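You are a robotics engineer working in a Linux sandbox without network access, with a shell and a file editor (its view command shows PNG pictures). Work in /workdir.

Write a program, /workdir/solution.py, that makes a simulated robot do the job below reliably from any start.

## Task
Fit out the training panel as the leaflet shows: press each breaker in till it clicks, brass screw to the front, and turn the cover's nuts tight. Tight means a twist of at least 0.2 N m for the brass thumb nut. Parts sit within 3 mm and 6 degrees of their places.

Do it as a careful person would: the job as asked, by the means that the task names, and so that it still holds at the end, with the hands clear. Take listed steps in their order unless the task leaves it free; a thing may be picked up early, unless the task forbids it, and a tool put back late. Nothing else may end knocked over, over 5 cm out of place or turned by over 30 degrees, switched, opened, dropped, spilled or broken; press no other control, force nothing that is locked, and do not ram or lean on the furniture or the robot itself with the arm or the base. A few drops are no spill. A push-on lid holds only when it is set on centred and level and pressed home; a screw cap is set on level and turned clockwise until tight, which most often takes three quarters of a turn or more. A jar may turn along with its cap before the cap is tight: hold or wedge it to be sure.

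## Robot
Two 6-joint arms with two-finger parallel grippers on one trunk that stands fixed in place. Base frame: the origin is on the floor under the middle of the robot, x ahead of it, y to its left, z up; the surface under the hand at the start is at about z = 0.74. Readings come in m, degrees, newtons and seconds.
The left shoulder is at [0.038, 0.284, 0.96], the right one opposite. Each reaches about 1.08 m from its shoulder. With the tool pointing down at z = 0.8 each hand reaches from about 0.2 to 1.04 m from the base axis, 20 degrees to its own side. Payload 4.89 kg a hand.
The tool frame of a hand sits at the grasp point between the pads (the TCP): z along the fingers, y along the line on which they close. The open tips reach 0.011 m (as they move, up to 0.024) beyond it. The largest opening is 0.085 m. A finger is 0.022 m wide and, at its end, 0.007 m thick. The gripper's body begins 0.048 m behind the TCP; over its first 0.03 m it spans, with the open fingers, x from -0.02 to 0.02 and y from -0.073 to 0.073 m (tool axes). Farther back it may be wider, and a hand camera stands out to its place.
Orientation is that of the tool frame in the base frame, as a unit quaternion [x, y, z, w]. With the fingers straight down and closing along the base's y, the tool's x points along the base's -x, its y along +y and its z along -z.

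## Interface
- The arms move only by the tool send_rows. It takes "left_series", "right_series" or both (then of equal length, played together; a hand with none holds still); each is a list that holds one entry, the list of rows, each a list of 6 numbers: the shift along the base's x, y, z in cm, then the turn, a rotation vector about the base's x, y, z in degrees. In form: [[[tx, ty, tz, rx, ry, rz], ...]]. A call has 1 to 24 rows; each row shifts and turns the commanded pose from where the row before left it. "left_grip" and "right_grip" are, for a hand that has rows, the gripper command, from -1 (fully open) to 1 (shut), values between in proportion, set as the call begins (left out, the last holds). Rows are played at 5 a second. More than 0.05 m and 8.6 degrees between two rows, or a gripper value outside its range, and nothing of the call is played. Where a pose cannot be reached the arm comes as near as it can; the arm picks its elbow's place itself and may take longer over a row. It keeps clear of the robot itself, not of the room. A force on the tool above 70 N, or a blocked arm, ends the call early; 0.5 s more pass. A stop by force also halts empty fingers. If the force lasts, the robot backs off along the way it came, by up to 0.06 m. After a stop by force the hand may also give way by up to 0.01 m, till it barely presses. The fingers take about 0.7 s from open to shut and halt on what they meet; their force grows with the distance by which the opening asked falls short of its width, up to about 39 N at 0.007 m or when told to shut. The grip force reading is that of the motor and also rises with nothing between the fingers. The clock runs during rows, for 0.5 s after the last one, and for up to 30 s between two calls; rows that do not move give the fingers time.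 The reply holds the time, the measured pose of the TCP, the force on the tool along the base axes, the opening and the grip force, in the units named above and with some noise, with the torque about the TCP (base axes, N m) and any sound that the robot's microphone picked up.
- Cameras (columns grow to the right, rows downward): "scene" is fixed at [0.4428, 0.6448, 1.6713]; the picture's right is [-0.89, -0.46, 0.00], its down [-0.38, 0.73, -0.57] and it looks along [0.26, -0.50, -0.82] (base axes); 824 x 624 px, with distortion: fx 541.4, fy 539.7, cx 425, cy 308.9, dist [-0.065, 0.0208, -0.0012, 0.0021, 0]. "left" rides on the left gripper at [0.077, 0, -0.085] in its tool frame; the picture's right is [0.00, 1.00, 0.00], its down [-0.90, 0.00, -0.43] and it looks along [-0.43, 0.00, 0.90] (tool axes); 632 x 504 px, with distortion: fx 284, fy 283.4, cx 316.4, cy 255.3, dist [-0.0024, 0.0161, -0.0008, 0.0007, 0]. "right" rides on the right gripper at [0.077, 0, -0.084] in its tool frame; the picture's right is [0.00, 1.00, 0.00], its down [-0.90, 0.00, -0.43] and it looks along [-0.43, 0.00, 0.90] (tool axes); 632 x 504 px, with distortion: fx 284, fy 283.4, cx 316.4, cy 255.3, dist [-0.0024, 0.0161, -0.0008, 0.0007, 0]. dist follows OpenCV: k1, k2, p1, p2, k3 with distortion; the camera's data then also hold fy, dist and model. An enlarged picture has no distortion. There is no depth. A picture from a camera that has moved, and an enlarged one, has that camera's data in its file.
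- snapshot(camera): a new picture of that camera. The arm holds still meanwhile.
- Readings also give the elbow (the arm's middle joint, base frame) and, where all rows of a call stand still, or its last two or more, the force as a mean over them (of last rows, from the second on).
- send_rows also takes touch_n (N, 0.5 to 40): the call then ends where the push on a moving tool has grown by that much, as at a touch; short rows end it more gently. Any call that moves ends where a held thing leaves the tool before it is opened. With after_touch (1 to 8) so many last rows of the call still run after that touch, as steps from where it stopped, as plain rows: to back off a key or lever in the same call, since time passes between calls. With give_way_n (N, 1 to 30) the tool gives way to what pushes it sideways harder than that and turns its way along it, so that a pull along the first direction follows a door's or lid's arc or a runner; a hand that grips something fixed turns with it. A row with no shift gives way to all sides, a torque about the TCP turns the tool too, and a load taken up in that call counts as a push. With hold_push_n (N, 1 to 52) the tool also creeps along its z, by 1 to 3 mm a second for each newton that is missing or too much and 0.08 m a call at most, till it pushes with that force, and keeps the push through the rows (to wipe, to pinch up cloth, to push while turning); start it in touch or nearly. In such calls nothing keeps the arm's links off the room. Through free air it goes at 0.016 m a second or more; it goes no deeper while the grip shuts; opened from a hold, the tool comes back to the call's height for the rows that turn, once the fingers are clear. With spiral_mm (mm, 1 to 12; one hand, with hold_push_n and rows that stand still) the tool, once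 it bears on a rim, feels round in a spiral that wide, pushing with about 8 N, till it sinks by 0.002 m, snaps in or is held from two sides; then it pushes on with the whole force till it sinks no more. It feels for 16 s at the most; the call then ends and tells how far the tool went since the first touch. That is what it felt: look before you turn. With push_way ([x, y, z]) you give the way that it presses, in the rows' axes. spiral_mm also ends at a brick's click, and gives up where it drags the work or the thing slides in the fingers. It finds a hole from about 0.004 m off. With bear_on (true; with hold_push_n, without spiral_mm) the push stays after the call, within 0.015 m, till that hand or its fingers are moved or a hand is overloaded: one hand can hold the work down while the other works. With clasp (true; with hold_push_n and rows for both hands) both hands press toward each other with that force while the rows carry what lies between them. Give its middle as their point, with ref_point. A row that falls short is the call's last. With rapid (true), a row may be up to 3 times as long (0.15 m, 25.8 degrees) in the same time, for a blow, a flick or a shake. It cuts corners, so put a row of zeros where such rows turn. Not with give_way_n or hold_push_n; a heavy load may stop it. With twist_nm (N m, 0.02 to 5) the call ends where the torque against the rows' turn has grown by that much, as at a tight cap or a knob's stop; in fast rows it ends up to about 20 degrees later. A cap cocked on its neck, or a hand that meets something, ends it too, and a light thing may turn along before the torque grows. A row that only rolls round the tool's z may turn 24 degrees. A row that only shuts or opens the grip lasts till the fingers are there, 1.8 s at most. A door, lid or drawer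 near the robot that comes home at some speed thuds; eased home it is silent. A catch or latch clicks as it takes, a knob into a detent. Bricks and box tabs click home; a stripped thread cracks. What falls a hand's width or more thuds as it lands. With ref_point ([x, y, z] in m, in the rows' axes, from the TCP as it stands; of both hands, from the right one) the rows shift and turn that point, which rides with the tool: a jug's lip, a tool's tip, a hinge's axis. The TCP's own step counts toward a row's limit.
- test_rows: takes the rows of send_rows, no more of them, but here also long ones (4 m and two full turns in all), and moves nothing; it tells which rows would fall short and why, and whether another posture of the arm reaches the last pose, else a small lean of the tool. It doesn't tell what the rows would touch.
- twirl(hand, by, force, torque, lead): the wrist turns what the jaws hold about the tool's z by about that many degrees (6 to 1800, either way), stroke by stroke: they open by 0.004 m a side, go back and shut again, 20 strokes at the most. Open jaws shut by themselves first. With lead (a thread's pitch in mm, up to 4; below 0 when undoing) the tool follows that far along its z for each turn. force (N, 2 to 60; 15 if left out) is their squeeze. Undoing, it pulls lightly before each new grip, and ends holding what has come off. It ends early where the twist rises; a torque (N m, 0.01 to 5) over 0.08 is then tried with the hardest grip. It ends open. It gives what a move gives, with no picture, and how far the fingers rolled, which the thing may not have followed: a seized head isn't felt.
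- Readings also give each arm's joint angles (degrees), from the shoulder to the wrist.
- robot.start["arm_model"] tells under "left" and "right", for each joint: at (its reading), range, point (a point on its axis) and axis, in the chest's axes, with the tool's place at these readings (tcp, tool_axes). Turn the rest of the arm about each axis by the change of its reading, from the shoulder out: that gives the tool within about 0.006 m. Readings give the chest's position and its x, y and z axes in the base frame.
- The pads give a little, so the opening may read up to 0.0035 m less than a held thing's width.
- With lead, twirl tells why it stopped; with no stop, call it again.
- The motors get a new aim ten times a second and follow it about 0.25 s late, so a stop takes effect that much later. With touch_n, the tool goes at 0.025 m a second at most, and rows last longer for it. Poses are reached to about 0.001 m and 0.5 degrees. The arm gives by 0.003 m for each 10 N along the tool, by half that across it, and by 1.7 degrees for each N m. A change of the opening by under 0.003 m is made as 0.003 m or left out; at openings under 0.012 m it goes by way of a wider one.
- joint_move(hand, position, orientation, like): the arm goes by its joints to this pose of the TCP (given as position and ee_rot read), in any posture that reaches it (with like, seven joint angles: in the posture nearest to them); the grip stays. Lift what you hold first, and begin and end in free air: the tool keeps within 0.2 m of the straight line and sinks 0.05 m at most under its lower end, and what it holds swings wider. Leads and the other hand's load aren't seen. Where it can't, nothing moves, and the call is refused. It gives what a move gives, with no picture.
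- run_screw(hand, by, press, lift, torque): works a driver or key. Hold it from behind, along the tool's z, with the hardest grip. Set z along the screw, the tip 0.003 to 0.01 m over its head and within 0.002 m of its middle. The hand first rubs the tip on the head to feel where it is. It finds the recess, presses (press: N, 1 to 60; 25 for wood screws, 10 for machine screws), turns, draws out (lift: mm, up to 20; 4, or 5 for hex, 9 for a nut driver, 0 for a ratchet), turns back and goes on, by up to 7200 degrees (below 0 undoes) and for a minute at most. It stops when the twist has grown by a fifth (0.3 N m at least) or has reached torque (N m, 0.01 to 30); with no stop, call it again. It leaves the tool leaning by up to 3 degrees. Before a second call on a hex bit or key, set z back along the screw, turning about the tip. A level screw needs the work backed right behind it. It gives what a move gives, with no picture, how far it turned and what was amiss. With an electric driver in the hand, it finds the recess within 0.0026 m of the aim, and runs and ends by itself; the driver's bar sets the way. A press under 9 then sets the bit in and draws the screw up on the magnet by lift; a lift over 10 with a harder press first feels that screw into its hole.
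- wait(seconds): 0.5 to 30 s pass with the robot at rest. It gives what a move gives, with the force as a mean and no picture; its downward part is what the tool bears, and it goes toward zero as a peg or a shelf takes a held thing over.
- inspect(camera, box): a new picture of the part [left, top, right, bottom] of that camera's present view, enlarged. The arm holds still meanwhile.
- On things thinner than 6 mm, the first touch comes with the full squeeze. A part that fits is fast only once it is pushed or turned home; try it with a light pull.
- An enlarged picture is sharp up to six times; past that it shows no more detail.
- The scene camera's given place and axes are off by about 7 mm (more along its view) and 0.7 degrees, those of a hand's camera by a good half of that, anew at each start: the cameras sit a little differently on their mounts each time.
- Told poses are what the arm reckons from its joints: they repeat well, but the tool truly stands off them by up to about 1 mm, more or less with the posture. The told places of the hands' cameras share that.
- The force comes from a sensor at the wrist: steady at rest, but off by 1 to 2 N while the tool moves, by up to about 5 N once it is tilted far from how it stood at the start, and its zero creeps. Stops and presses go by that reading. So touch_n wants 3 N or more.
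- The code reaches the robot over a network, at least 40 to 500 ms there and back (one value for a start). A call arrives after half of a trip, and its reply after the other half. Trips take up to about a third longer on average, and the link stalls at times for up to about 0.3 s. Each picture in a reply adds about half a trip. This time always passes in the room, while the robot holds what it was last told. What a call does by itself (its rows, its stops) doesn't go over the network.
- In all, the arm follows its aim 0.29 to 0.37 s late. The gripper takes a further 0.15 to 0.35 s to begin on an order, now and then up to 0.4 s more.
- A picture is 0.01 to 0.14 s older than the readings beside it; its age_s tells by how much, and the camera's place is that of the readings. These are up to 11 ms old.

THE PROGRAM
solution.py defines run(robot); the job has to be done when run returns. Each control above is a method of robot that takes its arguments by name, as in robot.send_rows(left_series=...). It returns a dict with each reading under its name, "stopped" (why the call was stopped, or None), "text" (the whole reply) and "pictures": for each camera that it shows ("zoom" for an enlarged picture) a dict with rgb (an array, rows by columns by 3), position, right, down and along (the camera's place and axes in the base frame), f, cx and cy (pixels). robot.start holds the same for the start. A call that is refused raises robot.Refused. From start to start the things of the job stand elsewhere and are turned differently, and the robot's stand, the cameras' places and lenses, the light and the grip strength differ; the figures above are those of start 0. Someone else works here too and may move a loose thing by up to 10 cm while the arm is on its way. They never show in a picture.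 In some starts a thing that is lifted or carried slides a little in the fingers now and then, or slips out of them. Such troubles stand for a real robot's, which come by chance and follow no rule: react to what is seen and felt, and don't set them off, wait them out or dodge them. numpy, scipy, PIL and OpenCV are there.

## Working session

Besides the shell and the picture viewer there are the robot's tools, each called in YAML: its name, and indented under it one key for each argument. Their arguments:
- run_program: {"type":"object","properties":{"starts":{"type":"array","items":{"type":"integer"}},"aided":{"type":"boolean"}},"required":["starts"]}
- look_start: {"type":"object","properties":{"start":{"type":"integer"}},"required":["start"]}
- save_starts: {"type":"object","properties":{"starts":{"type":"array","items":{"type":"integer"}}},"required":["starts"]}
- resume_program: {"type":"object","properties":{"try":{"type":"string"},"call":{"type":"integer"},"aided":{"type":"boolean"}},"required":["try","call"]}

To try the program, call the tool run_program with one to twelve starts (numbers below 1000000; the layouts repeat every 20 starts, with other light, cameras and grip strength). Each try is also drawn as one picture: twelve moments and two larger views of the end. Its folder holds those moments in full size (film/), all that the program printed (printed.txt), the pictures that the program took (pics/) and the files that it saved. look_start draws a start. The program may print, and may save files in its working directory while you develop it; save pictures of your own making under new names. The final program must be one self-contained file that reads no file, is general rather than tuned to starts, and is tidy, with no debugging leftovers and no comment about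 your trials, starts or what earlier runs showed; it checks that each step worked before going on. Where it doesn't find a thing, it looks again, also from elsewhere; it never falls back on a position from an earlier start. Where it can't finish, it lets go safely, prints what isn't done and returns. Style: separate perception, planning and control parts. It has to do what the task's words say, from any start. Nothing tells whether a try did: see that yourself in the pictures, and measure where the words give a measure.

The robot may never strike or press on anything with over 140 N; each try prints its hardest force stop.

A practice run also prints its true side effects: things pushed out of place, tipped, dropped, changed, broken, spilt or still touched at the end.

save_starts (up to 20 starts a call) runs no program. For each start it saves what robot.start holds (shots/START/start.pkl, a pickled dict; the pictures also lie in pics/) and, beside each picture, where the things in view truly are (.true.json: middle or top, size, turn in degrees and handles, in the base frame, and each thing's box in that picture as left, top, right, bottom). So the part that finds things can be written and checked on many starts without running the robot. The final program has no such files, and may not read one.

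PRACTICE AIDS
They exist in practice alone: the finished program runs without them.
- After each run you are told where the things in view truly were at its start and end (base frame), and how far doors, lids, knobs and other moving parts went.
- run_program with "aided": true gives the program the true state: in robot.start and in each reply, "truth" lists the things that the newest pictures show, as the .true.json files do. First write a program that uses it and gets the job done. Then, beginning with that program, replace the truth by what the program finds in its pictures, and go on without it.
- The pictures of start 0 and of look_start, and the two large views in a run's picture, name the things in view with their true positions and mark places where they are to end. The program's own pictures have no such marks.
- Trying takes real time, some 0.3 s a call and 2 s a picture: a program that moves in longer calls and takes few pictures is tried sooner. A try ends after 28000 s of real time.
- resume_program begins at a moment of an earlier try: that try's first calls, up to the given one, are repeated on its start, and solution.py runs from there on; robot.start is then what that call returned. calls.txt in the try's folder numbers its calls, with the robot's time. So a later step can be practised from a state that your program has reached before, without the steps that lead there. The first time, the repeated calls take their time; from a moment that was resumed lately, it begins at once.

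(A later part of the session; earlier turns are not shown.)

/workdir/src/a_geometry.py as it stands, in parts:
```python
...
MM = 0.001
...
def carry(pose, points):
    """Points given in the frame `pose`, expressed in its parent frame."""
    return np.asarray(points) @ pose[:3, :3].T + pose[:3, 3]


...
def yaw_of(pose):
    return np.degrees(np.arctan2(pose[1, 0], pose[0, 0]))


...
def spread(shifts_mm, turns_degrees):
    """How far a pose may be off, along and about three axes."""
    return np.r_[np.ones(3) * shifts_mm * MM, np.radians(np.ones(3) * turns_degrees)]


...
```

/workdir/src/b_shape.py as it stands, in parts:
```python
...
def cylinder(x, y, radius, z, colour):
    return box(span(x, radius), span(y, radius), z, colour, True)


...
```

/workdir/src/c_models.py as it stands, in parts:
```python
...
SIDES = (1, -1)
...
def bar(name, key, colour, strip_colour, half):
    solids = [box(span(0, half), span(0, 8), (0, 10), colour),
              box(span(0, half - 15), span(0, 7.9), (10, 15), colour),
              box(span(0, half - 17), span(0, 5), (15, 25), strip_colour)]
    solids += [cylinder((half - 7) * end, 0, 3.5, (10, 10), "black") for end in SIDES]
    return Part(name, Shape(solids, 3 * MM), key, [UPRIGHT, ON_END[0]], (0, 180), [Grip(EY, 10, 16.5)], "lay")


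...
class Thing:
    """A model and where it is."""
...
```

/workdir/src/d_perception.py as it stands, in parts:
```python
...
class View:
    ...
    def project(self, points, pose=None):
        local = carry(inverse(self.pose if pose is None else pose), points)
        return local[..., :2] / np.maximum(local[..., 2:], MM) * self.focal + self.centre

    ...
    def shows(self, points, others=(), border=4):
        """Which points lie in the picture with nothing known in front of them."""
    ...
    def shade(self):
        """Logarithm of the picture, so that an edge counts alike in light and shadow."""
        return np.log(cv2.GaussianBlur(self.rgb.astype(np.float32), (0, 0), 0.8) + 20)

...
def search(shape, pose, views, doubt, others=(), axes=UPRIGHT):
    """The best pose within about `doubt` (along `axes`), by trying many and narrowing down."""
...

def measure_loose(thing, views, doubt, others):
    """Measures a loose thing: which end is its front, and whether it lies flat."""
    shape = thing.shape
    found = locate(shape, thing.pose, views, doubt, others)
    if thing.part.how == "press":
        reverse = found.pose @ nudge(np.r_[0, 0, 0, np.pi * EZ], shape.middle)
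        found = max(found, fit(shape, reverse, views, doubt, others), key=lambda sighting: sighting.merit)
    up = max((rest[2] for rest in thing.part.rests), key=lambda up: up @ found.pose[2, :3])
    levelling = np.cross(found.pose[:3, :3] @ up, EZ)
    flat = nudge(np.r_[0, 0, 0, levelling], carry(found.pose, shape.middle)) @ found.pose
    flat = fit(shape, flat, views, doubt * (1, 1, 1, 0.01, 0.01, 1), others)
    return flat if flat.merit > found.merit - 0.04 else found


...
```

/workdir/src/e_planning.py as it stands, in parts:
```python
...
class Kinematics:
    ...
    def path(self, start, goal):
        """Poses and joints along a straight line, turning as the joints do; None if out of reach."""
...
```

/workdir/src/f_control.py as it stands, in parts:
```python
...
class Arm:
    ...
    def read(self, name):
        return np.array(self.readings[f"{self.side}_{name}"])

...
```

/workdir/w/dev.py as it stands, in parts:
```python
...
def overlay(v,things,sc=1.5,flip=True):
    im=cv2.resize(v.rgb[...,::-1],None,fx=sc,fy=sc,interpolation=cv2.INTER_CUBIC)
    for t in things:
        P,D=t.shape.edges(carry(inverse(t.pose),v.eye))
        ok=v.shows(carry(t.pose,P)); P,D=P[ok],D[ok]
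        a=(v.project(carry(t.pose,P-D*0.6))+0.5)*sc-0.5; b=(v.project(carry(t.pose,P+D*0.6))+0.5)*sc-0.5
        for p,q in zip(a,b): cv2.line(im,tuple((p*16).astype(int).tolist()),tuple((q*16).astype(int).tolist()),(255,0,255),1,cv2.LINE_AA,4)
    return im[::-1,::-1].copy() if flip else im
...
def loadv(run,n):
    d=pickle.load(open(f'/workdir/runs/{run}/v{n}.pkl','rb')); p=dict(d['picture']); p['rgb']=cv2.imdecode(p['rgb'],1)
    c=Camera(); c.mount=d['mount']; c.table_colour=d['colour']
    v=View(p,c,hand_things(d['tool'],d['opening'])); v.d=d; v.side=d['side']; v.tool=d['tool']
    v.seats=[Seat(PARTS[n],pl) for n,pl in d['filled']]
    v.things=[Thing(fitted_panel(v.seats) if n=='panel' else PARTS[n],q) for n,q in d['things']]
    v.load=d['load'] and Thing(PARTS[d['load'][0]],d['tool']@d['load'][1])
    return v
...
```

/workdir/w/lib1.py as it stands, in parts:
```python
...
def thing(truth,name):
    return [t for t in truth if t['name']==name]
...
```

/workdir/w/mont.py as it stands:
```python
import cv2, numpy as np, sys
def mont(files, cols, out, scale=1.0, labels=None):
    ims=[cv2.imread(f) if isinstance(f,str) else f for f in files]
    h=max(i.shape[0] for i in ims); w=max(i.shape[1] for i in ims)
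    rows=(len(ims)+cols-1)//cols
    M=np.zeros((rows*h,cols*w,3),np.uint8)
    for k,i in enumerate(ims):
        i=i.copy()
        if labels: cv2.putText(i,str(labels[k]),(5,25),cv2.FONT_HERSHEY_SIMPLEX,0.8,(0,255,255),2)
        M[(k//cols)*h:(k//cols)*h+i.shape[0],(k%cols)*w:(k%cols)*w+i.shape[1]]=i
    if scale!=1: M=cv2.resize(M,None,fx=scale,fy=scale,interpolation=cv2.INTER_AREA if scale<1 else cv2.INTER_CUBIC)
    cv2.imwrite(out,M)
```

View /workdir/w/a.png

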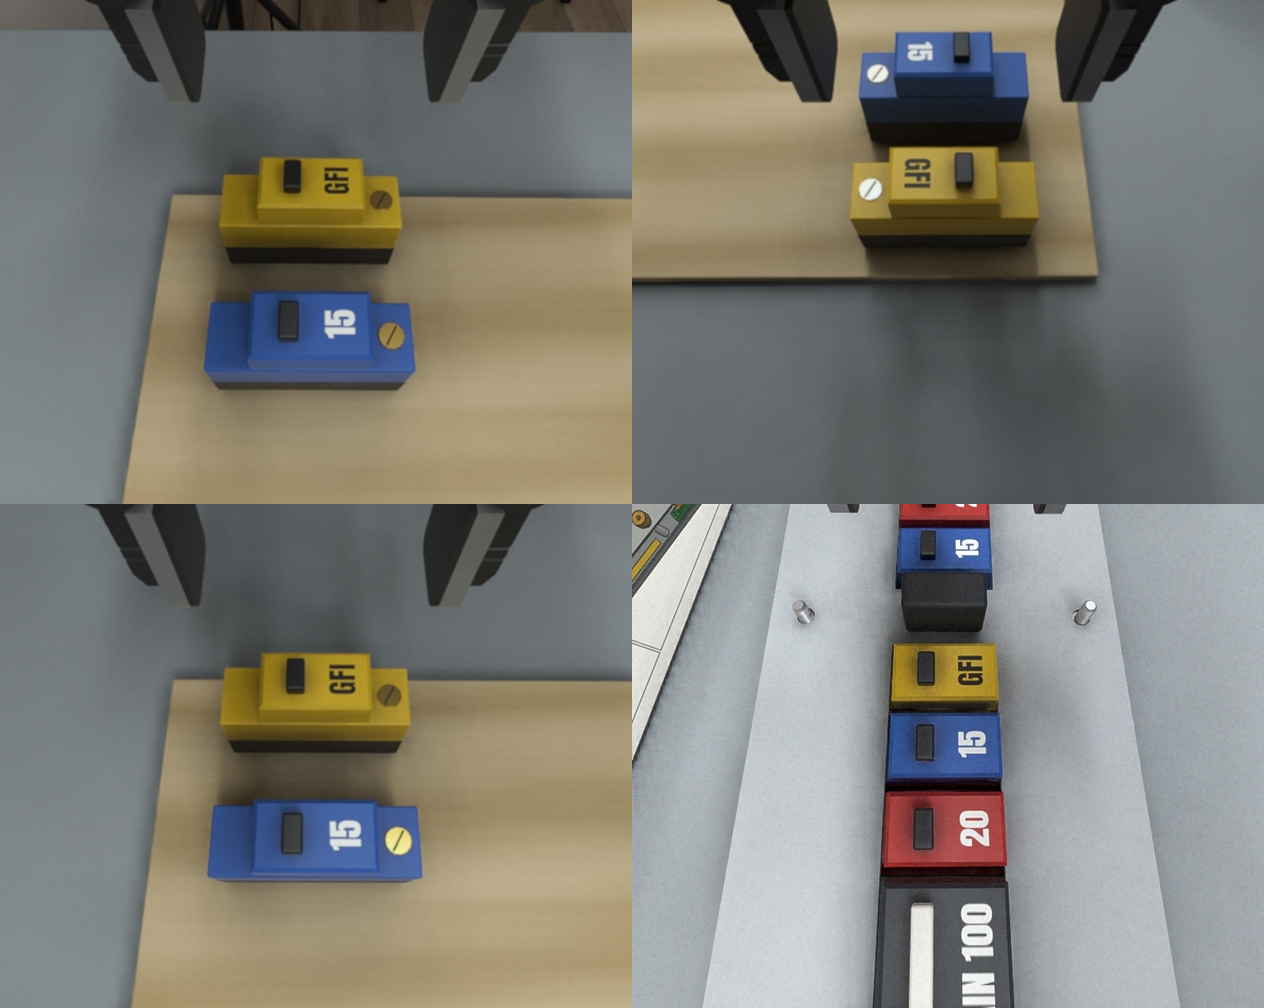

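```bash
cd /workdir; sed -n 49,60p runs/010_start7/log.txt | cut -c1-200;  sed -n 61,96p runs/010_start7/log.txt | grep locate | cut -c1-200; sed -n 112,121p runs/010_start7/log.txt | cut -c1-200; for s in 2 7 8 11; do echo == $s; grep -h "touch_n': \(6\|10\|26\|38\|40\)\|spiral\|FILLED" runs/010_start$s/log.txt | sed 's/stopped in row.*/STOP/; s/send_//; s/{.touch_n.: /t/; s/} at//; s/  */ /g' | cut -d' ' -f4- | tr '\n' ' ' | sed 's/FILLED [a-z]* *[a-z]*/&\n/g' | cut -c1-330; done
```

```text
  46   87.7     r send_ 16 {} at [-254.2 -487.   319.2] F [-0.4  0.4  0.2] w 85.2   
  47   92.4     l send_ 20 {'left_grip': -1.0} at [152.6 -78.6 410.4] F [1.4 0.1 2. ] w 85.2   
  48   92.4   view 21
  48   92.4   locate leaflet merit 0.63 share 1.00 moved [2.7 6.3 2.9] [-0.7 -0.5 -0.4]
  48   92.4 detect cover 1.2s [(0.79, [707.0, 342.0, 775.0], -174, 0)]
  48   92.4 detect red breaker 5.1s [(0.63, [626.0, -397.0, 781.0], -96, 0), (0.62, [643.0, -242.0, 782.0], -96, 0), (0.6, [637.0, -294.0, 781.0], -96, 1)]
  48   92.4 detect blue breaker 3.8s [(0.66, [752.0, -349.0, 783.0], -96, 2), (0.57, [620.0, -450.0, 781.0], -97, 0), (0.53, [746.0, -405.0, 781.0], -97, 0)]
  48   92.4 detect yellow breaker 3.5s [(0.78, [740.0, -461.0, 781.0], -96, 0), (0.59, [632.0, -346.0, 780.0], -97, 0)]
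  48   92.4 detect main breaker 9.1s [(0.56, [760.0, -271.0, 784.0], -96, 0)]
  48   92.4 detect ground bar 1.6s [(0.44, [619.0, 159.0, 761.0], 4, 0)]
  48   92.4 detect thumb nut 1.8s [(0.8, [825.0, 220.0, 759.0], -10, 0), (0.68, [756.0, 212.0, 758.0], 2, 0)]
  48   92.4 detect neutral bar 2.0s [(0.53, [927.0, -286.0, 751.0], 177, 80)]
  51  130.4   locate ground bar merit 0.78 share 1.00 moved [ 0.7 -1.9 -0.2] [0.  1.  0.1]
  58  143.3   locate ground bar merit 0.66 share 0.63 moved [-0.  -0.7 -0.9] [-0.7  1.1  0.1]
  58  143.3   locate panel merit 0.83 share 0.41 moved [ 0.5 -0.8  0.6] [ 0.   0.  -0.1]
  64  151.7   locate ground bar merit 0.90 share 0.62 moved [ 0.  -0.   0.2] [-0.7 -0.1  0. ]
  64  151.7   locate panel merit 0.87 share 0.24 moved [-0.1 -0.4  0.2] [-0.  0. -0.]
  72  164.5   locate panel merit 0.89 share 0.39 moved [-0.1  0.4 -0.1] [0. 0. 0.]
  72  164.5   locate ground bar merit 0.67 share 0.94 moved [ 0.6 -0.  -0.8] [0.5 0.9 0. ]
  89  187.6   view 33
  89  187.6 detect panel 4.7s [(0.62, [642.0, -17.0, 775.0], 3, 0)]
  89  187.6 detect cover 1.2s [(0.75, [708.0, 341.0, 773.0], -174, 0)]
  89  187.6 detect red breaker 4.2s [(0.58, [643.0, -242.0, 781.0], -97, 0), (0.55, [626.0, -398.0, 781.0], -97, 0), (0.55, [638.0, -294.0, 780.0], -97, 0)]
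  89  187.6 detect blue breaker 4.1s [(0.68, [747.0, -406.0, 778.0], -96, 0), (0.59, [753.0, -349.0, 777.0], -97, 0), (0.5, [621.0, -449.0, 781.0], -97, 0)]
  89  187.6 detect yellow breaker 2.7s [(0.8, [741.0, -462.0, 779.0], -96, 0), (0.71, [632.0, -345.0, 781.0], -96, 0)]
  89  187.6 detect main breaker 7.6s [(0.53, [761.0, -272.0, 782.0], -96, 0)]
  89  187.6 detect thumb nut 2.1s [(0.71, [825.0, 220.0, 759.0], 4, 0), (0.7, [756.0, 212.0, 759.0], -8, 0)]
  89  187.6 detect neutral bar 2.0s [(0.41, [644.0, 223.0, 762.0], 6, 0)]
  89  187.6 MOVE ('left', 'neutral bar', array([644.3, 223.3, 761.9]), 'tilt', 0, 'grip', 10, 'lean', 0, 'seat', array([-82.,  62.,   8.]))
== 2
l 16 t6 [-81.7 63.6 50.5] F [-0.2 0.4 1.6] w 10.1 STOP l 9 t10 [-81.6 63.6 50.3] F [-0.2 1.1 2.4] w 10.1 STOP FILLED neutral bar
 l 16 t6 [ 81.3 -60.3 48.4] F [-0.3 0.4 1.4] w 10.1 STOP l 9 t10 [ 81.3 -60.3 48.3] F [0.1 0. 1.1] w 10.1 STOP FILLED ground bar
 r 16 t6 [-125.4 0.9 80.7] F [-0.2 -0.5 -1.3] w 42.0 STOP r 17 t26 [-126.4 0.2 79. ] F [-1.5 1.9 -1. ] w 42.0 ['snap'] STOP FILLED main breaker
 l 16 t6 [-83.1 1.6 88.7] F [ 0.4 0.1 -1.2] w 42.0 STOP l 9 t10 [-83.5 2. 80.3] F [-0.9 -0.3 0.9] w 42.0 STOP l 17 t26 [-83.1 1.3 78.9] F [-2.9 -1.5 0.4] w 42.0 ['snap'] STOP FILLED red breaker
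 r 16 t6 [-56.4 0.5 80.2] F [-0.8 0.1 1.6] w 42.0 STOP r 17 t26 [-56.9 0.2 79. ] F [-2.4 1.5 1.5] w 42.0 ['snap'] STOP FILLED blue breaker
 r 16 t6 [-27.5 0.6 88. ] F [-0.1 2.3 -0.4] w 42.0 STOP r 9 t10 [-27.6 0.8 80.3] F [-0.5 0.2 1.3] w 42.0 STOP r 17 t26 [-28. 0.2 78.9] F [-1. -0.9 1.5] w 42.0 ['snap'] STOP FILLED yellow breaker
 r 16 t6 [28.2 0.4 86.4] F [-0.5 1. -1.4] w 42.0 STOP r 8 t10 [27.7 1. 79. ] F [-0.6 -0.1 1.4] w 42.0 STOP r 17 t26 [27.9 0.3 77.8] F [-1.9 -0.7 2.4] w 42.0 ['snap'] STOP FILLED blue breaker
 l 16 t6 [55.5 1.6 87.7] F [ 0.2 0. -1.2] w 42.0 STOP l 9 t10 [55.8 1.5 79.2] F [0.4 0.3 1.4] w 42.0 STOP l 17 t26 [56.5 0.6 78.1] F [-1.9 -1.4 1.3] w 42.0 ['snap'] STOP FILLED red breaker
 r 16 t6 [84.6 1.1 80.6] F [-1.1 -0.1 2.1] w 42.0 STOP r 17 t26 [84.4 0.4 79.2] F [-1.7 2.3 1.4] w 42.0 ['snap'] STOP FILLED red breaker
 r 16 t6 [112.3 0.3 80.6] F [-0.3 -1.2 1.4] w 42.0 STOP r 17 t26 [112.1 0.1 79.2] F [-0.2 -0.6 0.8] w 42.0 ['snap'] STOP FILLED yellow breaker
 r 16 t6 [141.3 0.9 87.1] F [ 0.9 -0.1 -0.8] w 42.0 STOP r 9 t10 [141. 0.8 87.3] F [-0.3 -0.4 -1.2] w 42.0 STOP r 16 t6 [141.5 1.3 79.7] F [-0.2 -1. 1.4] w 42.0 STOP r 17 t26 [140.9 0.6 78.4] F [-1.7 1.4 1. ] w 42.0 ['snap'] STOP FILLED blue breaker
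 l 16 t6 [-0.5 1.4 91. ] F [-0.1 0.5 -2.2] w 34.1 STOP l 9 t10 [-0.1 1.9 90.9] F [ 0.5 0.9 -3. ] w 34.1 STOP 
== 7
r 16 t6 [ 82.4 -61.2 48.5] F [-0.5 0.1 1.5] w 10.0 STOP r 9 t10 [ 82.6 -61.1 47.7] F [-0.2 -0.2 -0.1] w 10.0 STOP FILLED ground bar
 l 16 t6 [-81.6 62. 48.9] F [0.4 0. 2.4] w 10.0 STOP l 9 t10 [-81.9 62.1 48.4] F [1.1 0.3 0.5] w 10.0 STOP FILLED neutral bar
 r 16 t6 [-127. 1.4 80.3] F [ 1. 0. -1.6] w 42.4 STOP r 17 t26 [-126.8 0.4 78.6] F [ 0.5 -1. 1.1] w 42.0 ['snap'] STOP FILLED main breaker
 r 16 t6 [-84.4 1.3 79.8] F [-0.2 -0.4 1.4] w 42.0 STOP r 17 t26 [-84.4 0.7 78.5] F [-0.3 -0.4 -0.7] w 42.0 ['snap'] STOP FILLED red breaker
 r 16 t6 [-55.8 1.1 78.9] F [-0.4 -1.2 1.5] w 42.0 STOP r 17 t26 [-55.8 0.5 77.9] F [ 0. -1.4 1.3] w 42.0 ['snap'] STOP FILLED blue breaker
 r 16 t6 [-27.7 1.5 78.8] F [-0.1 -0.7 1.6] w 42.0 STOP r 17 t26 [-27.6 0.7 77.5] F [-0.2 -0.5 0.6] w 42.0 ['snap'] STOP FILLED yellow breaker
 r 16 t6 [27.5 1.4 79.9] F [ 0. -0.9 0.9] w 42.0 STOP r 17 t26 [27.5 0.6 78.9] F [-0.8 -1.5 1.1] w 42.0 ['snap'] STOP FILLED blue breaker
 r 16 t6 [58.8 1.6 97.8] F [ 0.8 -0.7 -1.4] w 42.0 STOP r 14 t10 [58.9 1.1 89.3] F [0.8 0. 1.2] w 42.0 STOP r 17 t6 [58.7 1.6 89.9] F [ 1.2 -0.5 -1.4] w 42.0 STOP r 10 t10 [59. 1.2 89.4] F [ 0. -0.7 0.5] w 42.0 STOP r 3 {'hold_push_n': 8, 'spiral_mm': 3 [60.6 2.1 79.8] F [-0.1 -0.8 1.9] w 42.0 STOP r 17 t26 [59.8 1.5 78.8] F [-2
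 r 16 t6 [82.6 1.6 79.7] F [ 0.5 -0.8 0.9] w 42.0 STOP r 17 t26 [83.4 1.1 78.4] F [-0.4 -0.7 1.5] w 42.0 ['snap'] STOP FILLED red breaker
 r 16 t6 [110.9 1.1 79.7] F [ 0.4 -1. 0.7] w 42.0 STOP r 17 t26 [111.4 0.5 78.2] F [ 0.6 -1. 0.5] w 42.0 ['snap'] STOP FILLED yellow breaker
 r 16 t6 [140. 1.5 79.9] F [ 0.4 -0.5 1. ] w 42.0 STOP r 17 t26 [140.1 0.9 78.7] F [-0.5 -0.5 1.6] w 42.0 ['snap'] STOP FILLED blue breaker
 l 16 t6 [ 0.8 0.6 90. ] F [ 0. 0.4 -0.8] w 34.0 STOP l 9 t10 [ 0.8 0.6 89.9] F [ 0.5 -0.4 -2.4] w 34.0 STOP FILLED cover l
 16 t6 [ 0.2 62.5 96.8] F [0.3 0. 1. ] w 24.8 STOP FILLED thumb nut
 l 16 t6 [ 0.5 -61.1 95.3] F [ 0.8 -0.2 1.9] w 24.8 STOP FILLED thumb nut
 
== 8
l 16 t6 [-83.9 63. 49.4] F [-0.2 -0.6 1.5] w 10.0 STOP l 9 t10 [-83.8 63.1 49.4] F [-0.2 -0.6 1.4] w 10.0 STOP FILLED neutral bar
 r 16 t6 [ 88.1 -61.1 65.2] F [0.4 0.6 1. ] w 10.0 STOP r 12 t10 [ 88.1 -60.8 65.1] F [0.8 0.2 1.9] w 10.0 STOP r 16 t6 [ 88. -61.1 65.8] F [0.3 0.1 1.2] w 10.0 STOP r 12 t10 [ 87.7 -61.1 65. ] F [0.7 0.4 0.5] w 10.0 STOP r 3 {'hold_push_n': 8, 'spiral_mm': 3 [ 82.1 -61.1 48.2] F [0.2 0.7 0.3] w 10.0 STOP r 9 t10 [ 82.1 -61.1 48
 r 16 t6 [-127.2 1.5 80.9] F [ 0.7 0.5 -1.3] w 42.0 STOP r 17 t26 [-127.3 0.8 79.2] F [-2.2 -0.7 -2.8] w 42.0 ['snap'] STOP FILLED main breaker
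 l 16 t6 [-83.2 0.7 80.2] F [-0.1 0.1 1. ] w 42.0 STOP l 17 t26 [-82.9 0.5 78.8] F [-1.2 0.8 1.9] w 42.0 ['snap'] STOP FILLED red breaker
 r 16 t6 [-56.2 0.9 86.3] F [0.2 1.4 0.6] w 42.0 STOP r 17 t26 [-56.5 0.8 85. ] F [0.3 0. 0.7] w 42.0 ['snap'] STOP FILLED blue breaker
 r 16 t6 [-29.2 1.1 79.8] F [0.6 0.7 0.6] w 42.0 STOP r 17 t26 [-29.3 0.8 78.5] F [2. 0.7 0.7] w 42.0 ['snap'] STOP FILLED yellow breaker
 r 16 t6 [27.3 1.7 78.9] F [0.5 0.6 0.8] w 42.0 STOP r 17 t26 [27.3 0.9 77.6] F [-2.6 2.7 1.6] w 42.0 ['snap'] STOP FILLED blue breaker
 r 16 t6 [55.3 0.8 80.2] F [1.3 0.9 1. ] w 42.0 STOP r 17 t26 [55. 0.8 78.8] F [1.5 0.4 0.9] w 42.0 ['snap'] STOP FILLED red breaker
 r 16 t6 [83.4 0.5 80. ] F [0.9 1. 1.4] w 42.0 STOP r 17 t26 [83.6 1. 79. ] F [0.6 1.2 1.4] w 42.0 ['snap'] STOP FILLED red breaker
 r 16 t6 [111.1 0.8 80.2] F [0.9 0.6 1.1] w 42.0 STOP r 17 t26 [111.3 1. 79.1] F [-0.1 0.3 1.4] w 42.0 ['snap'] STOP FILLED yellow breaker
 r 16 t6 [139.5 1.6 79.4] F [1.5 0.8 0.4] w 42.0 STOP r 17 t26 [139.7 1.2 78.5] F [0.4 0.5 0.8] w 42.0 ['snap'] STOP FILLED blue breaker
 l 16 t6 [-1. 0.6 90.5] F [-0.4 0.3 -1.9] w 34.0 STOP l 9 t10 [-0.9 0.6 90.4] F [ 0.7 -0.1 -1.6] w 34.0 STOP 
== 11
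l 16 t6 [-82.1 62.9 48.7] F [ 0.1 -0.5 1.6] w 10.1 STOP l 9 t10 [-82. 62.9 48.7] F [ 0.2 -0.4 1.4] w 10.1 STOP FILLED neutral bar
 l 16 t6 [ 83.4 -61.9 47.6] F [0.7 0.1 1.3] w 10.1 STOP l 9 t10 [ 83.4 -61.9 47.6] F [ 0.6 -0.1 1.7] w 10.1 STOP FILLED ground bar
 l 16 t6 [-125.6 0.6 87.1] F [ 1.3 -0.7 -1.8] w 42.0 STOP l 9 t10 [-125.9 0.4 79.2] F [ 0.8 -1.4 -0.4] w 42.0 STOP l 17 t26 [-125.3 -0.4 77.7] F [-2.9 -1.7 -0.5] w 42.0 ['snap'] STOP FILLED main breaker
 r 16 t6 [-85.4 0.7 79.9] F [-0.8 0.6 0.9] w 42.0 STOP r 17 t26 [-85.6 -0.2 78.6] F [-1.6 -0.5 1.7] w 42.0 ['snap'] STOP FILLED red breaker
 r 16 t6 [-57.9 -0.1 87. ] F [-0.4 1.1 -2.1] w 42.0 STOP r 8 t10 [-56.9 0.4 79.7] F [-0.6 0.7 1.5] w 42.0 STOP r 17 t26 [-57.2 -0.2 78.3] F [-4. -3. 1.4] w 42.0 ['snap'] STOP FILLED blue breaker
 r 16 t6 [-29.1 -0.1 87.2] F [-1.1 0.3 -1.6] w 42.0 STOP r 9 t10 [-29.2 0.4 79.7] F [-0.2 0.2 0.8] w 42.0 STOP r 17 t26 [-29.2 0.1 78.5] F [-1. -0.5 0.7] w 42.0 ['snap'] STOP FILLED yellow breaker
 r 16 t6 [26.8 0.6 87.9] F [-0.3 0.8 -1.9] w 42.0 STOP r 9 t10 [27.3 0.4 80.6] F [-1.1 2.2 7.9] w 42.0  r 17 t26 [27.3 0.2 76.9] F [-4.2 1.8 -0.1] w 42.0 ['snap'] STOP FILLED blue breaker
 r 16 t6 [56. 0.5 79.9] F [0. 0. 0.3] w 42.0 STOP r 17 t26 [55.6 -0.2 78.6] F [-0.1 0.2 0.5] w 42.0 ['snap'] STOP FILLED red breaker
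 r 16 t6 [83.2 -0.1 79.8] F [0.4 0.1 0.6] w 42.0 STOP r 17 t26 [83.2 -0.3 78.6] F [-1.2 0. 1.1] w 42.0 ['snap'] STOP FILLED red breaker
 r 16 t6 [110.9 0. 79.5] F [-0.7 0.4 1.4] w 42.0 STOP r 17 t26 [110.9 -0.3 78.3] F [-1.4 0.7 1.9] w 42.0 ['snap'] STOP FILLED yellow breaker
 r 16 t6 [139.1 0.1 87.5] F [ 0.1 0.9 -1.1] w 42.0 STOP r 9 t10 [138.9 0. 79.6] F [-0.1 1.5 1.4] w 42.0 STOP r 17 t26 [138.9 0.2 78.4] F [-0.7 0.3 1. ] w 42.0 ['snap'] STOP FILLED blue breaker
 l 16 t6 [ 1.2 0.3 90.5] F [ 0.2 0.4 -1.9] w 34.0 STOP l 9 t10 [ 1.3 0.5 90.5] F [ 0.4 0.5 -2.2] w 34.0 STOP 
```

```bash
cd /workdir; sed -n 332,376p runs/010_start7/log.txt | cut -c1-150 | grep -v "send_ 2 {}"; sed -n 97,138p runs/010_start8/log.txt | cut -c1-150| grep -v "send_ 2 {}"; cd w; cat > t7.py <<'E'
from dev import *
for run in sys.argv[1:]:
    out=[]
    for n in range(200):
        if not os.path.exists(f'../runs/{run}/v{n}.pkl'): break
        d=pickle.load(open(f'../runs/{run}/v{n}.pkl','rb'))
        if d['load'] and d['tool'][2,3]<0.86:
            P=d['things'][0][1]; L=d['load'][1]
            out.append(f"{d['side'][0]}{'+' if P[:3,1]@d['tool'][:3,1]>0 else '-'} {L[0,3]*1000:.1f} {L[1,3]*1000:.1f}")
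    print(run,' | '.join(out))
E
python3 t7.py 010_start2 010_start7 010_start8 010_start11
```

```text
 239  477.5 MOVE ('right', 'red breaker', array([ 643.3, -241.7,  781.4]), 'tilt', 0, 'grip', 42, 'lean', 0, 'seat', array([56. ,  0. ,  9.5]))
 240  482.0     r send_ 15 {'right_grip': -0.34} at [ -13.6 -223.6  163.3] F [-0.1 -0.3 -0.1] w 57.2   
 241  482.0   view 58
 241  482.0   locate red breaker merit 0.87 share 1.00 moved [-0.2 -2.  -0. ] [-0.5 -0.7  0.7]
 241  482.0   locate red breaker merit 0.89 share 0.93 moved [ 0.4 -1.9 -1.6] [-6.   0.3 -0.1]
 241  482.0   locate yellow breaker merit 0.97 share 0.33 moved [ 0.8 -1.2 -0.1] [-0.9  0.1 -0. ]
 242  483.8     r send_ 3 {} at [ -13.3 -224.1  147.5] F [ 0.1 -0.2  0.1] w 57.2   
 243  486.7     r send_ 11 {'touch_n': 7} at [ -13.7 -225.8   98. ] F [-0.2 -0.6  0.3] w 57.2   
 247  491.8     r send_ 6 {'touch_n': 7} at [ -14.3 -224.7   77.6] F [-0.5 -0.5  0.5] w 57.2   
 248  493.7     r send_ 1 {'right_grip': 1.0} at [ -14.3 -224.7   77.7] F [-0.2 -0.7  0.4] w 42.0   
 249  495.9     r send_ 8 {} at [ -14.1 -224.7  170.1] F [ 0.2 -0.3 -1.5] w 42.0   
 250  500.5     r send_ 19 {} at [ 56.4  -0.4 170.2] F [ 0.1 -0.5 -1. ] w 42.0   
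 251  500.5   view 59
 251  500.5   locate red breaker merit 0.89 share 0.86 moved [-0.7 -1.7 -0.1] [-0.4  0.  -0.5]
 251  500.5   locate panel merit 0.68 share 0.39 moved [-0.   0.2  0.1] [0. 0. 0.]
 253  506.4     r send_ 15 {'touch_n': 7} at [ 54.9   0.5 102.6] F [-0.1 -0.4 -0.7] w 42.0   
 254  506.4   view 60
 254  506.4   locate red breaker merit 0.59 share 0.84 moved [-1.8 -0.4 -1.6] [-0.5 -6.9 -0. ]
 254  506.4   locate panel merit 0.68 share 0.41 moved [ 0.3 -0.5 -0.1] [0. 0. 0.]
 255  508.1     r send_ 3 {} at [ 59.6   2.1 101.1] F [ 4.4  0.2 -1.5] w 42.0   
 258  511.9     r send_ 16 {'touch_n': 6} at [58.8  1.6 97.8] F [ 0.8 -0.7 -1.4] w 42.0  stopped in row 5 (right hand): the force on the tool changed 
 259  514.1     r send_ 14 {'touch_n': 10} at [58.9  1.1 89.3] F [0.8 0.  1.2] w 42.0  stopped in row 8 (right hand): the force on the tool changed by
 260  515.6     r send_ 4 {} at [58.2  2.2 99.9] F [ 5.6 -0.5 -4. ] w 42.0   
 261  515.6   view 61
 261  515.6   locate red breaker merit 0.55 share 0.84 moved [0.3 0.1 0.1] [-0.1  0.4 -0. ]
 261  515.6   locate panel merit 0.71 share 0.43 moved [-0.2 -0.1  0.1] [ 0.  0. -0.]
 265  521.8     r send_ 17 {'touch_n': 6} at [58.7  1.6 89.9] F [ 1.2 -0.5 -1.4] w 42.0  stopped in row 10 (right hand): the force on the tool changed
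 266  523.3     r send_ 10 {'touch_n': 10} at [59.   1.2 89.4] F [ 0.  -0.7  0.5] w 42.0  stopped in row 4 (right hand): the force on the tool changed
 267  529.5     r send_ 3 {'hold_push_n': 8, 'spiral_mm': 3} at [60.6  2.1 79.8] F [-0.1 -0.8  1.9] w 42.0  stopped in row 3 (right hand): it sank and
 268  532.2     r send_ 17 {'touch_n': 26} at [59.8  1.5 78.8] F [-2.  -2.4  0.5] w 42.0 ['snap'] stopped in row 11 (right hand): the force on the too
 269  533.5     r send_ 1 {'right_grip': -0.27} at [60.6  2.3 78.7] F [-0.3 -0.9  0.3] w 54.4   
 270  536.2     r send_ 10 {} at [ 60.5   2.2 163.2] F [-0.2 -0.7  0. ] w 54.0   
 271  536.2   view 62
 271  536.2   locate panel merit 0.74 share 0.59 moved [-0.2  0.5  0.1] [ 0.  0. -0.]
 271  536.2   locate red breaker merit 0.90 share 0.57 moved [ 0.6 -0.1 -0.7] [ 0.8 -0.5  0.1]
 271  536.2 FILLED red breaker
  74  166.5 MOVE ('right', 'ground bar', array([519.8, 257.6, 752.5]), 'tilt', 0, 'grip', 10, 'lean', 0, 'seat', array([ 82., -62.,   8.]))
  75  170.8     l send_ 15 {} at [-434.  -314.4  319.6] F [ 0.  -0.2  0.5] w 22.0   
  76  175.9     r send_ 22 {'right_grip': 0.41} at [-180.7 -195.4  125. ] F [ 0.5  0.  -0.7] w 24.8   
  77  175.9   view 26
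  77  175.9   locate ground bar merit 0.73 share 1.00 moved [1.  0.1 0.8] [-1.2 -0.9 -0. ]
  78  177.6     r send_ 3 {} at [-182.4 -194.6  111. ] F [0.5 0.5 0.2] w 24.8   
  79  180.4     r send_ 11 {'touch_n': 7} at [-181.8 -194.4   60.5] F [-0.1  0.7 -0.4] w 24.8   
  81  183.4     r send_ 6 {'touch_n': 7} at [-181.1 -193.7   40.4] F [-0.1  0.5  0. ] w 24.8   
  82  184.9     r send_ 1 {'right_grip': 1.0} at [-181.1 -193.7   40.5] F [-0.2  0.7  0.4] w 10.0   
  83  187.2     r send_ 8 {} at [-180.5 -194.1  141.1] F [-0.3  0.4 -1.1] w 10.0   
  84  189.7     r send_ 9 {} at [ 81.5 -61.1 140.3] F [-0.3  1.1 -0.7] w 10.0   
  85  189.7   view 27
  85  189.7   locate ground bar merit 0.76 share 0.62 moved [-3.5  0.6  1.8] [0.1 4.2 0. ]
  85  189.7   locate panel merit 0.81 share 0.48 moved [0.  1.3 0.1] [-0.  0. -0.]
  86  191.8     r send_ 3 {} at [ 87.5 -61.1 142. ] F [-0.2  0.5 -0.9] w 10.0   
  87  195.5     r send_ 15 {'touch_n': 7} at [ 88.1 -61.4  72.1] F [ 0.   0.7 -0.5] w 10.0   
  88  195.5   view 28
  88  195.5   locate ground bar merit 0.72 share 0.62 moved [-0.2  0.1  0.3] [ 0.2 -0.3 -0.1]
  88  195.5   locate panel merit 0.77 share 0.31 moved [-0.3 -0.2  0. ] [-0.  0.  0.]
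  92  201.2     r send_ 16 {'touch_n': 6} at [ 88.1 -61.1  65.2] F [0.4 0.6 1. ] w 10.0  stopped in row 7 (right hand): the force on the tool changed 
  93  202.6     r send_ 12 {'touch_n': 10} at [ 88.1 -60.8  65.1] F [0.8 0.2 1.9] w 10.0  stopped in row 4 (right hand): the force on the tool changed
  94  203.9     r send_ 3 {} at [ 87.8 -61.   73. ] F [ 0.4  0.6 -1.2] w 10.0   
  95  203.9   view 29
  95  203.9   locate ground bar merit 0.70 share 0.62 moved [ 0.   0.1 -0. ] [0.1 0.  0. ]
  95  203.9   locate panel merit 0.79 share 0.32 moved [-0.1  0.1 -0. ] [-0.  0.  0.]
  99  209.5     r send_ 16 {'touch_n': 6} at [ 88.  -61.1  65.8] F [0.3 0.1 1.2] w 10.0  stopped in row 7 (right hand): the force on the tool changed 
 100  211.0     r send_ 12 {'touch_n': 10} at [ 87.7 -61.1  65. ] F [0.7 0.4 0.5] w 10.0  stopped in row 5 (right hand): the force on the tool changed
 101  217.8     r send_ 3 {'hold_push_n': 8, 'spiral_mm': 3} at [ 82.1 -61.1  48.2] F [0.2 0.7 0.3] w 10.0  stopped in row 3 (right hand): it sank and
 102  219.4     r send_ 9 {'touch_n': 10} at [ 82.1 -61.1  48.2] F [0.5 0.3 0.5] w 10.0  stopped in row 5 (right hand): the force on the tool changed 
 103  220.7     r send_ 1 {'right_grip': 0.48} at [ 82.1 -61.1  48.2] F [0.6 0.4 0.3] w 22.0   
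 104  223.4     r send_ 10 {} at [ 82.5 -61.4 132.9] F [ 0.8  0.8 -0.6] w 22.0   
 105  223.4   view 30
 105  223.4   locate panel merit 0.83 share 0.40 moved [ 0.  -0.2  0. ] [-0.  0.  0.]
 105  223.4   locate ground bar merit 0.71 share 0.95 moved [ 0.  -0.5 -0. ] [-1.   0.2 -0.6]
 105  223.4 FILLED ground bar
010_start2 l+ 0.2 -1.3 | l+ -0.9 -1.3 | r- -1.0 -0.4 | l+ 0.1 -1.2 | r- 0.1 0.2 | r- -1.0 0.2 | r- -0.3 0.1 | l+ -0.9 -1.2 | r- -1.6 0.2 | r- -0.7 0.3 | r- -2.0 0.2 | r- -2.0 -0.2 | l+ -0.5 -1.1
010_start7 r+ 0.9 -0.7 | l+ 0.9 -1.2 | r+ -1.1 -1.0 | r+ -0.6 -0.5 | r+ -0.7 -1.0 | r+ -0.7 -0.3 | r+ -1.9 -0.8 | r+ -0.8 -0.3 | r+ -6.7 -0.4 | r+ -1.4 -0.4 | r+ -0.8 -1.2 | r+ -0.8 -0.7 | l+ -0.1 -0.7 | l+ 0.6 -1.0 | l+ 0.3 -0.6
010_start8 l+ -1.4 -0.6 | r- -2.8 0.7 | r- -3.0 0.8 | r- 0.6 0.6 | l+ 0.3 -0.5 | r- -2.4 0.8 | r- 0.1 0.6 | r- -0.5 0.8 | r- -0.5 1.0 | r- -0.8 0.8 | r- -0.5 0.8 | r- -0.8 0.6 | l+ -1.7 -0.4
010_start11 l+ 0.2 -0.1 | l+ 1.7 -0.1 | r- -0.5 -0.3 | l+ -0.2 -0.3 | r- 0.4 -0.1 | r- 0.3 -0.4 | r- 0.2 0.1 | r- 0.6 0.0 | r- -0.2 0.2 | r- 0.2 -0.7 | r- 0.2 -0.6 | r- -0.1 -0.7 | l+ 1.0 -0.3
```

```bash
cd /workdir/w; cat > t6.py <<'E'
from dev import *
ims=[]
for run,a,b in (('010_start7',59,60),('010_start7',60,61),('010_start8',27,28),('010_start8',28,29)):
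    v=loadv(run,a); w=loadv(run,b)
    t=Thing(w.load.part,v.tool@w.d['load'][1])
    ims.append(overlay(v,[t],1.0))
mont(ims,2,'a.png')
E
python3 t6.py
```

```text
(no output)
```

View /workdir/w/a.png

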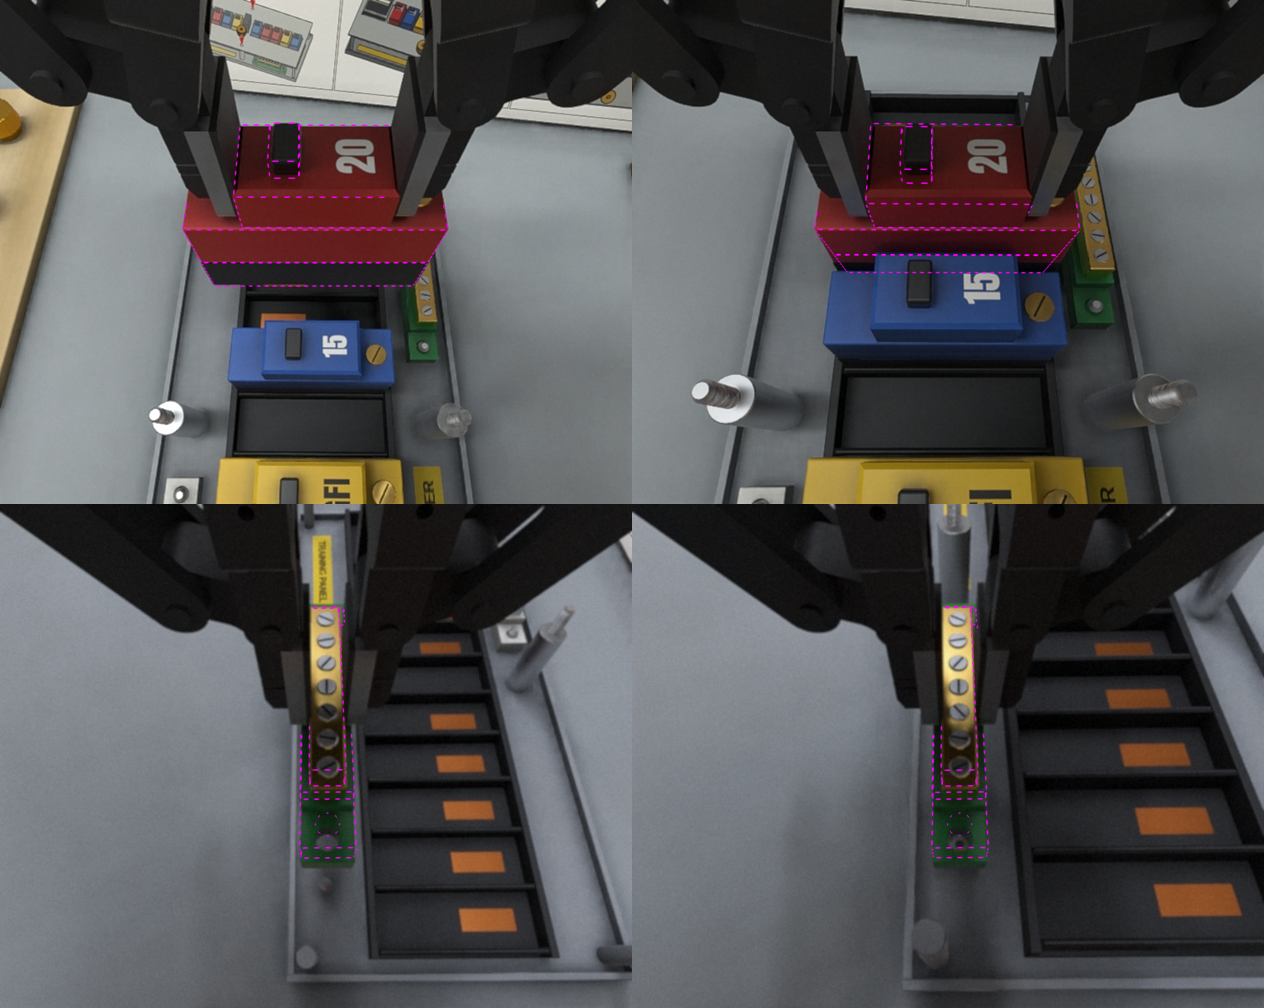

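```bash
cd /workdir/w; cat > t6.py <<'E'
from dev import *
ims=[]
for run,n,name in (('010_start8',26,'ground bar'),('010_start8',22,'neutral bar'),('009_start4',22,'neutral bar'),('009_start4',31,'ground bar')):
    v=loadv(run,n); t=[t for t in v.things if t.part.name==name][0]
    t.pose=measure_loose(t,[v],spread(4,3),[]).pose
    # rectified top view at z=25
    xs=np.arange(-64,64,0.1); ys=np.arange(-12,12,0.1)
    G=np.dstack([*np.meshgrid(xs,ys),np.full((len(ys),len(xs)),25.)])*MM
    im=cv2.remap(v.rgb[...,::-1].copy(),np.float32(v.project(carry(t.pose,G))),None,cv2.INTER_CUBIC)
    for x in range(-60,61,10): cv2.line(im,(640+x*10,0),(640+x*10,15),(0,0,255),1)
    ims.append(im)
mont(ims,1,'a.png')
E
python3 t6.py
```

```text
(no output)
```

View /workdir/w/a.png

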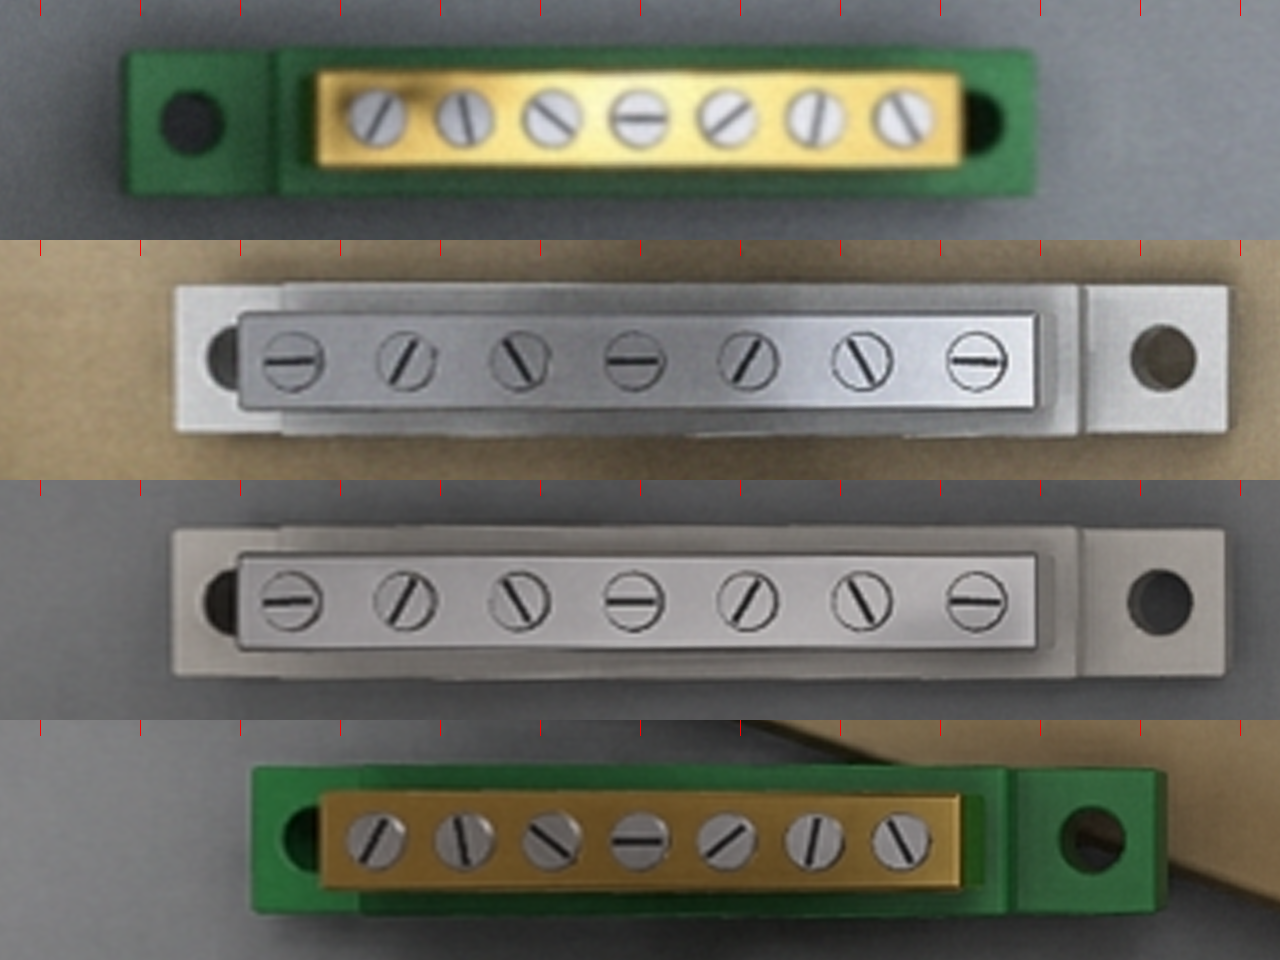

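```bash
cd /workdir; python3 - <<'E'
import re
def sub(f,a,b,n=1):
    s=open(f).read(); assert s.count(a)>=1,(f,a); assert n==0 or s.count(a)==n,(f,a,s.count(a)); open(f,'w').write(s.replace(a,b))
c='src/c_models.py'
sub(c,'''    solids += [cylinder((half - 7) * end, 0, 3.5, (10, 10), "black") for end in SIDES]
''','''    solids += [cylinder((half - 7) * end, 0, 3.4, (10, 10), "hole") for end in SIDES]
    solids += [cylinder((half - 22.7) * k / 3, 0, 3, (25, 25), "metal") for k in range(-3, 4)]
''')
d='src/d_perception.py'
sub(d,'''def measure_loose(thing, views, doubt, others):''','''def screw_lead(thing, views, others):
    """How much more a breaker's front shoulder varies in colour than its back one (a logarithm); 0 if hidden."""
    patch = MM * np.array(list(itertools.product(np.arange(-7, 7.1), np.arange(-5, 5.1), [1])))
    spots = np.concatenate([solid.middle + patch for solid in thing.shape.solids if solid.colour == "brass"])
    leads = []
    for view in views:
        shoulders = [carry(thing.pose, spots * (1, end, 1)) for end in SIDES]
        shoulders = [points[view.shows(points, [thing, *others])] for points in shoulders]
        if min(map(len, shoulders)) > 0.6 * len(spots):
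            pixels = (np.round(view.project(points)).astype(int).T for points in shoulders)
            front, back = (view.shade[v, u].std(0).max() + 0.01 for u, v in pixels)
            leads.append(np.log(front / back))
    return np.mean(leads) if leads else 0.0


def measure_loose(thing, views, doubt, others):''')
E
cd w; cat > t8.py <<'E'
from dev import *
import re
for run in sys.argv[1:]:
    L=open(f'../runs/{run}/log.txt').read().split('\n'); out=[]
    for k,l in enumerate(L):
        m=re.search(r"MOVE \('\w+', '(\w+ breaker)', array\(\[(.*?)\]",l)
        if not m: continue
        n=int([x for x in L[k:] if ' view ' in x][0].split()[-1]); v=loadv(run,n); mid=np.array(eval(m[2]))*MM
        t=min(v.things,key=lambda t:np.linalg.norm(t.middle-mid)); others=[o for o in v.things if o is not t]
        t.pose=measure_loose(t,[v],spread(4,3),others).pose
        out.append(f"{m[1][0]}{n} yaw{yaw_of(t.pose):.0f} {screw_lead(t,[v],others):.1f}")
    print(run,' | '.join(out))
E
./par.sh t8.py 010_start2 010_start7 010_start8 010_start11; cat par.sh
```

```text
010_start2 m30 yaw-89 1.7 | r34 yaw-90 1.6 | b38 yaw-89 1.3 | b39 yaw-89 1.6 | y43 yaw-89 1.3 | y44 yaw-89 1.1 | y45 yaw91 -1.8 | y46 yaw-89 1.1 | y47 yaw-89 1.9 | b51 yaw-89 1.7 | r55 yaw-90 1.7 | r59 yaw-89 2.1 | y63 yaw-89 2.0 | b67 yaw-35 1.7 | b68 yaw-42 1.6 | b70 yaw151 0.7
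010_start7 m38 yaw-96 1.4 | r42 yaw-96 0.9 | b46 yaw-96 1.4 | y50 yaw-96 1.2 | b54 yaw-96 1.8 | r58 yaw-96 0.8 | r63 yaw-96 0.8 | y67 yaw-96 0.6 | b71 yaw-96 1.6
010_start8 m31 yaw-90 1.7 | r35 yaw-90 1.4 | r44 yaw-88 1.4 | b48 yaw-90 1.7 | y52 yaw-90 1.7 | b56 yaw-90 1.7 | r60 yaw-90 1.9 | r64 yaw-90 2.0 | y68 yaw-90 1.8 | b72 yaw-90 2.1
010_start11 m30 yaw-91 0.0 | m32 yaw-60 1.6 | r36 yaw-91 1.8 | b40 yaw-91 1.7 | y44 yaw89 -1.8 | y45 yaw-91 0.8 | y46 yaw-91 1.8 | b50 yaw-91 2.1 | r54 yaw-91 1.9 | r58 yaw-91 1.9 | y62 yaw-91 1.0 | y63 yaw89 -1.9 | y64 yaw-91 0.8 | y65 yaw89 -1.9 | y66 yaw-91 0.8 | y67 yaw-91 1.9 | b71 yaw-91 1.7
#!/bin/bash
# usage: par.sh script starts...
s=$1; shift
export OMP_NUM_THREADS=1 OPENBLAS_NUM_THREADS=1
printf "%s\n" "$@" | xargs -P2 -I{} sh -c "python3 $s {} > /tmp/out_{}.txt 2>&1"
for i in "$@"; do cat /tmp/out_$i.txt; done
```

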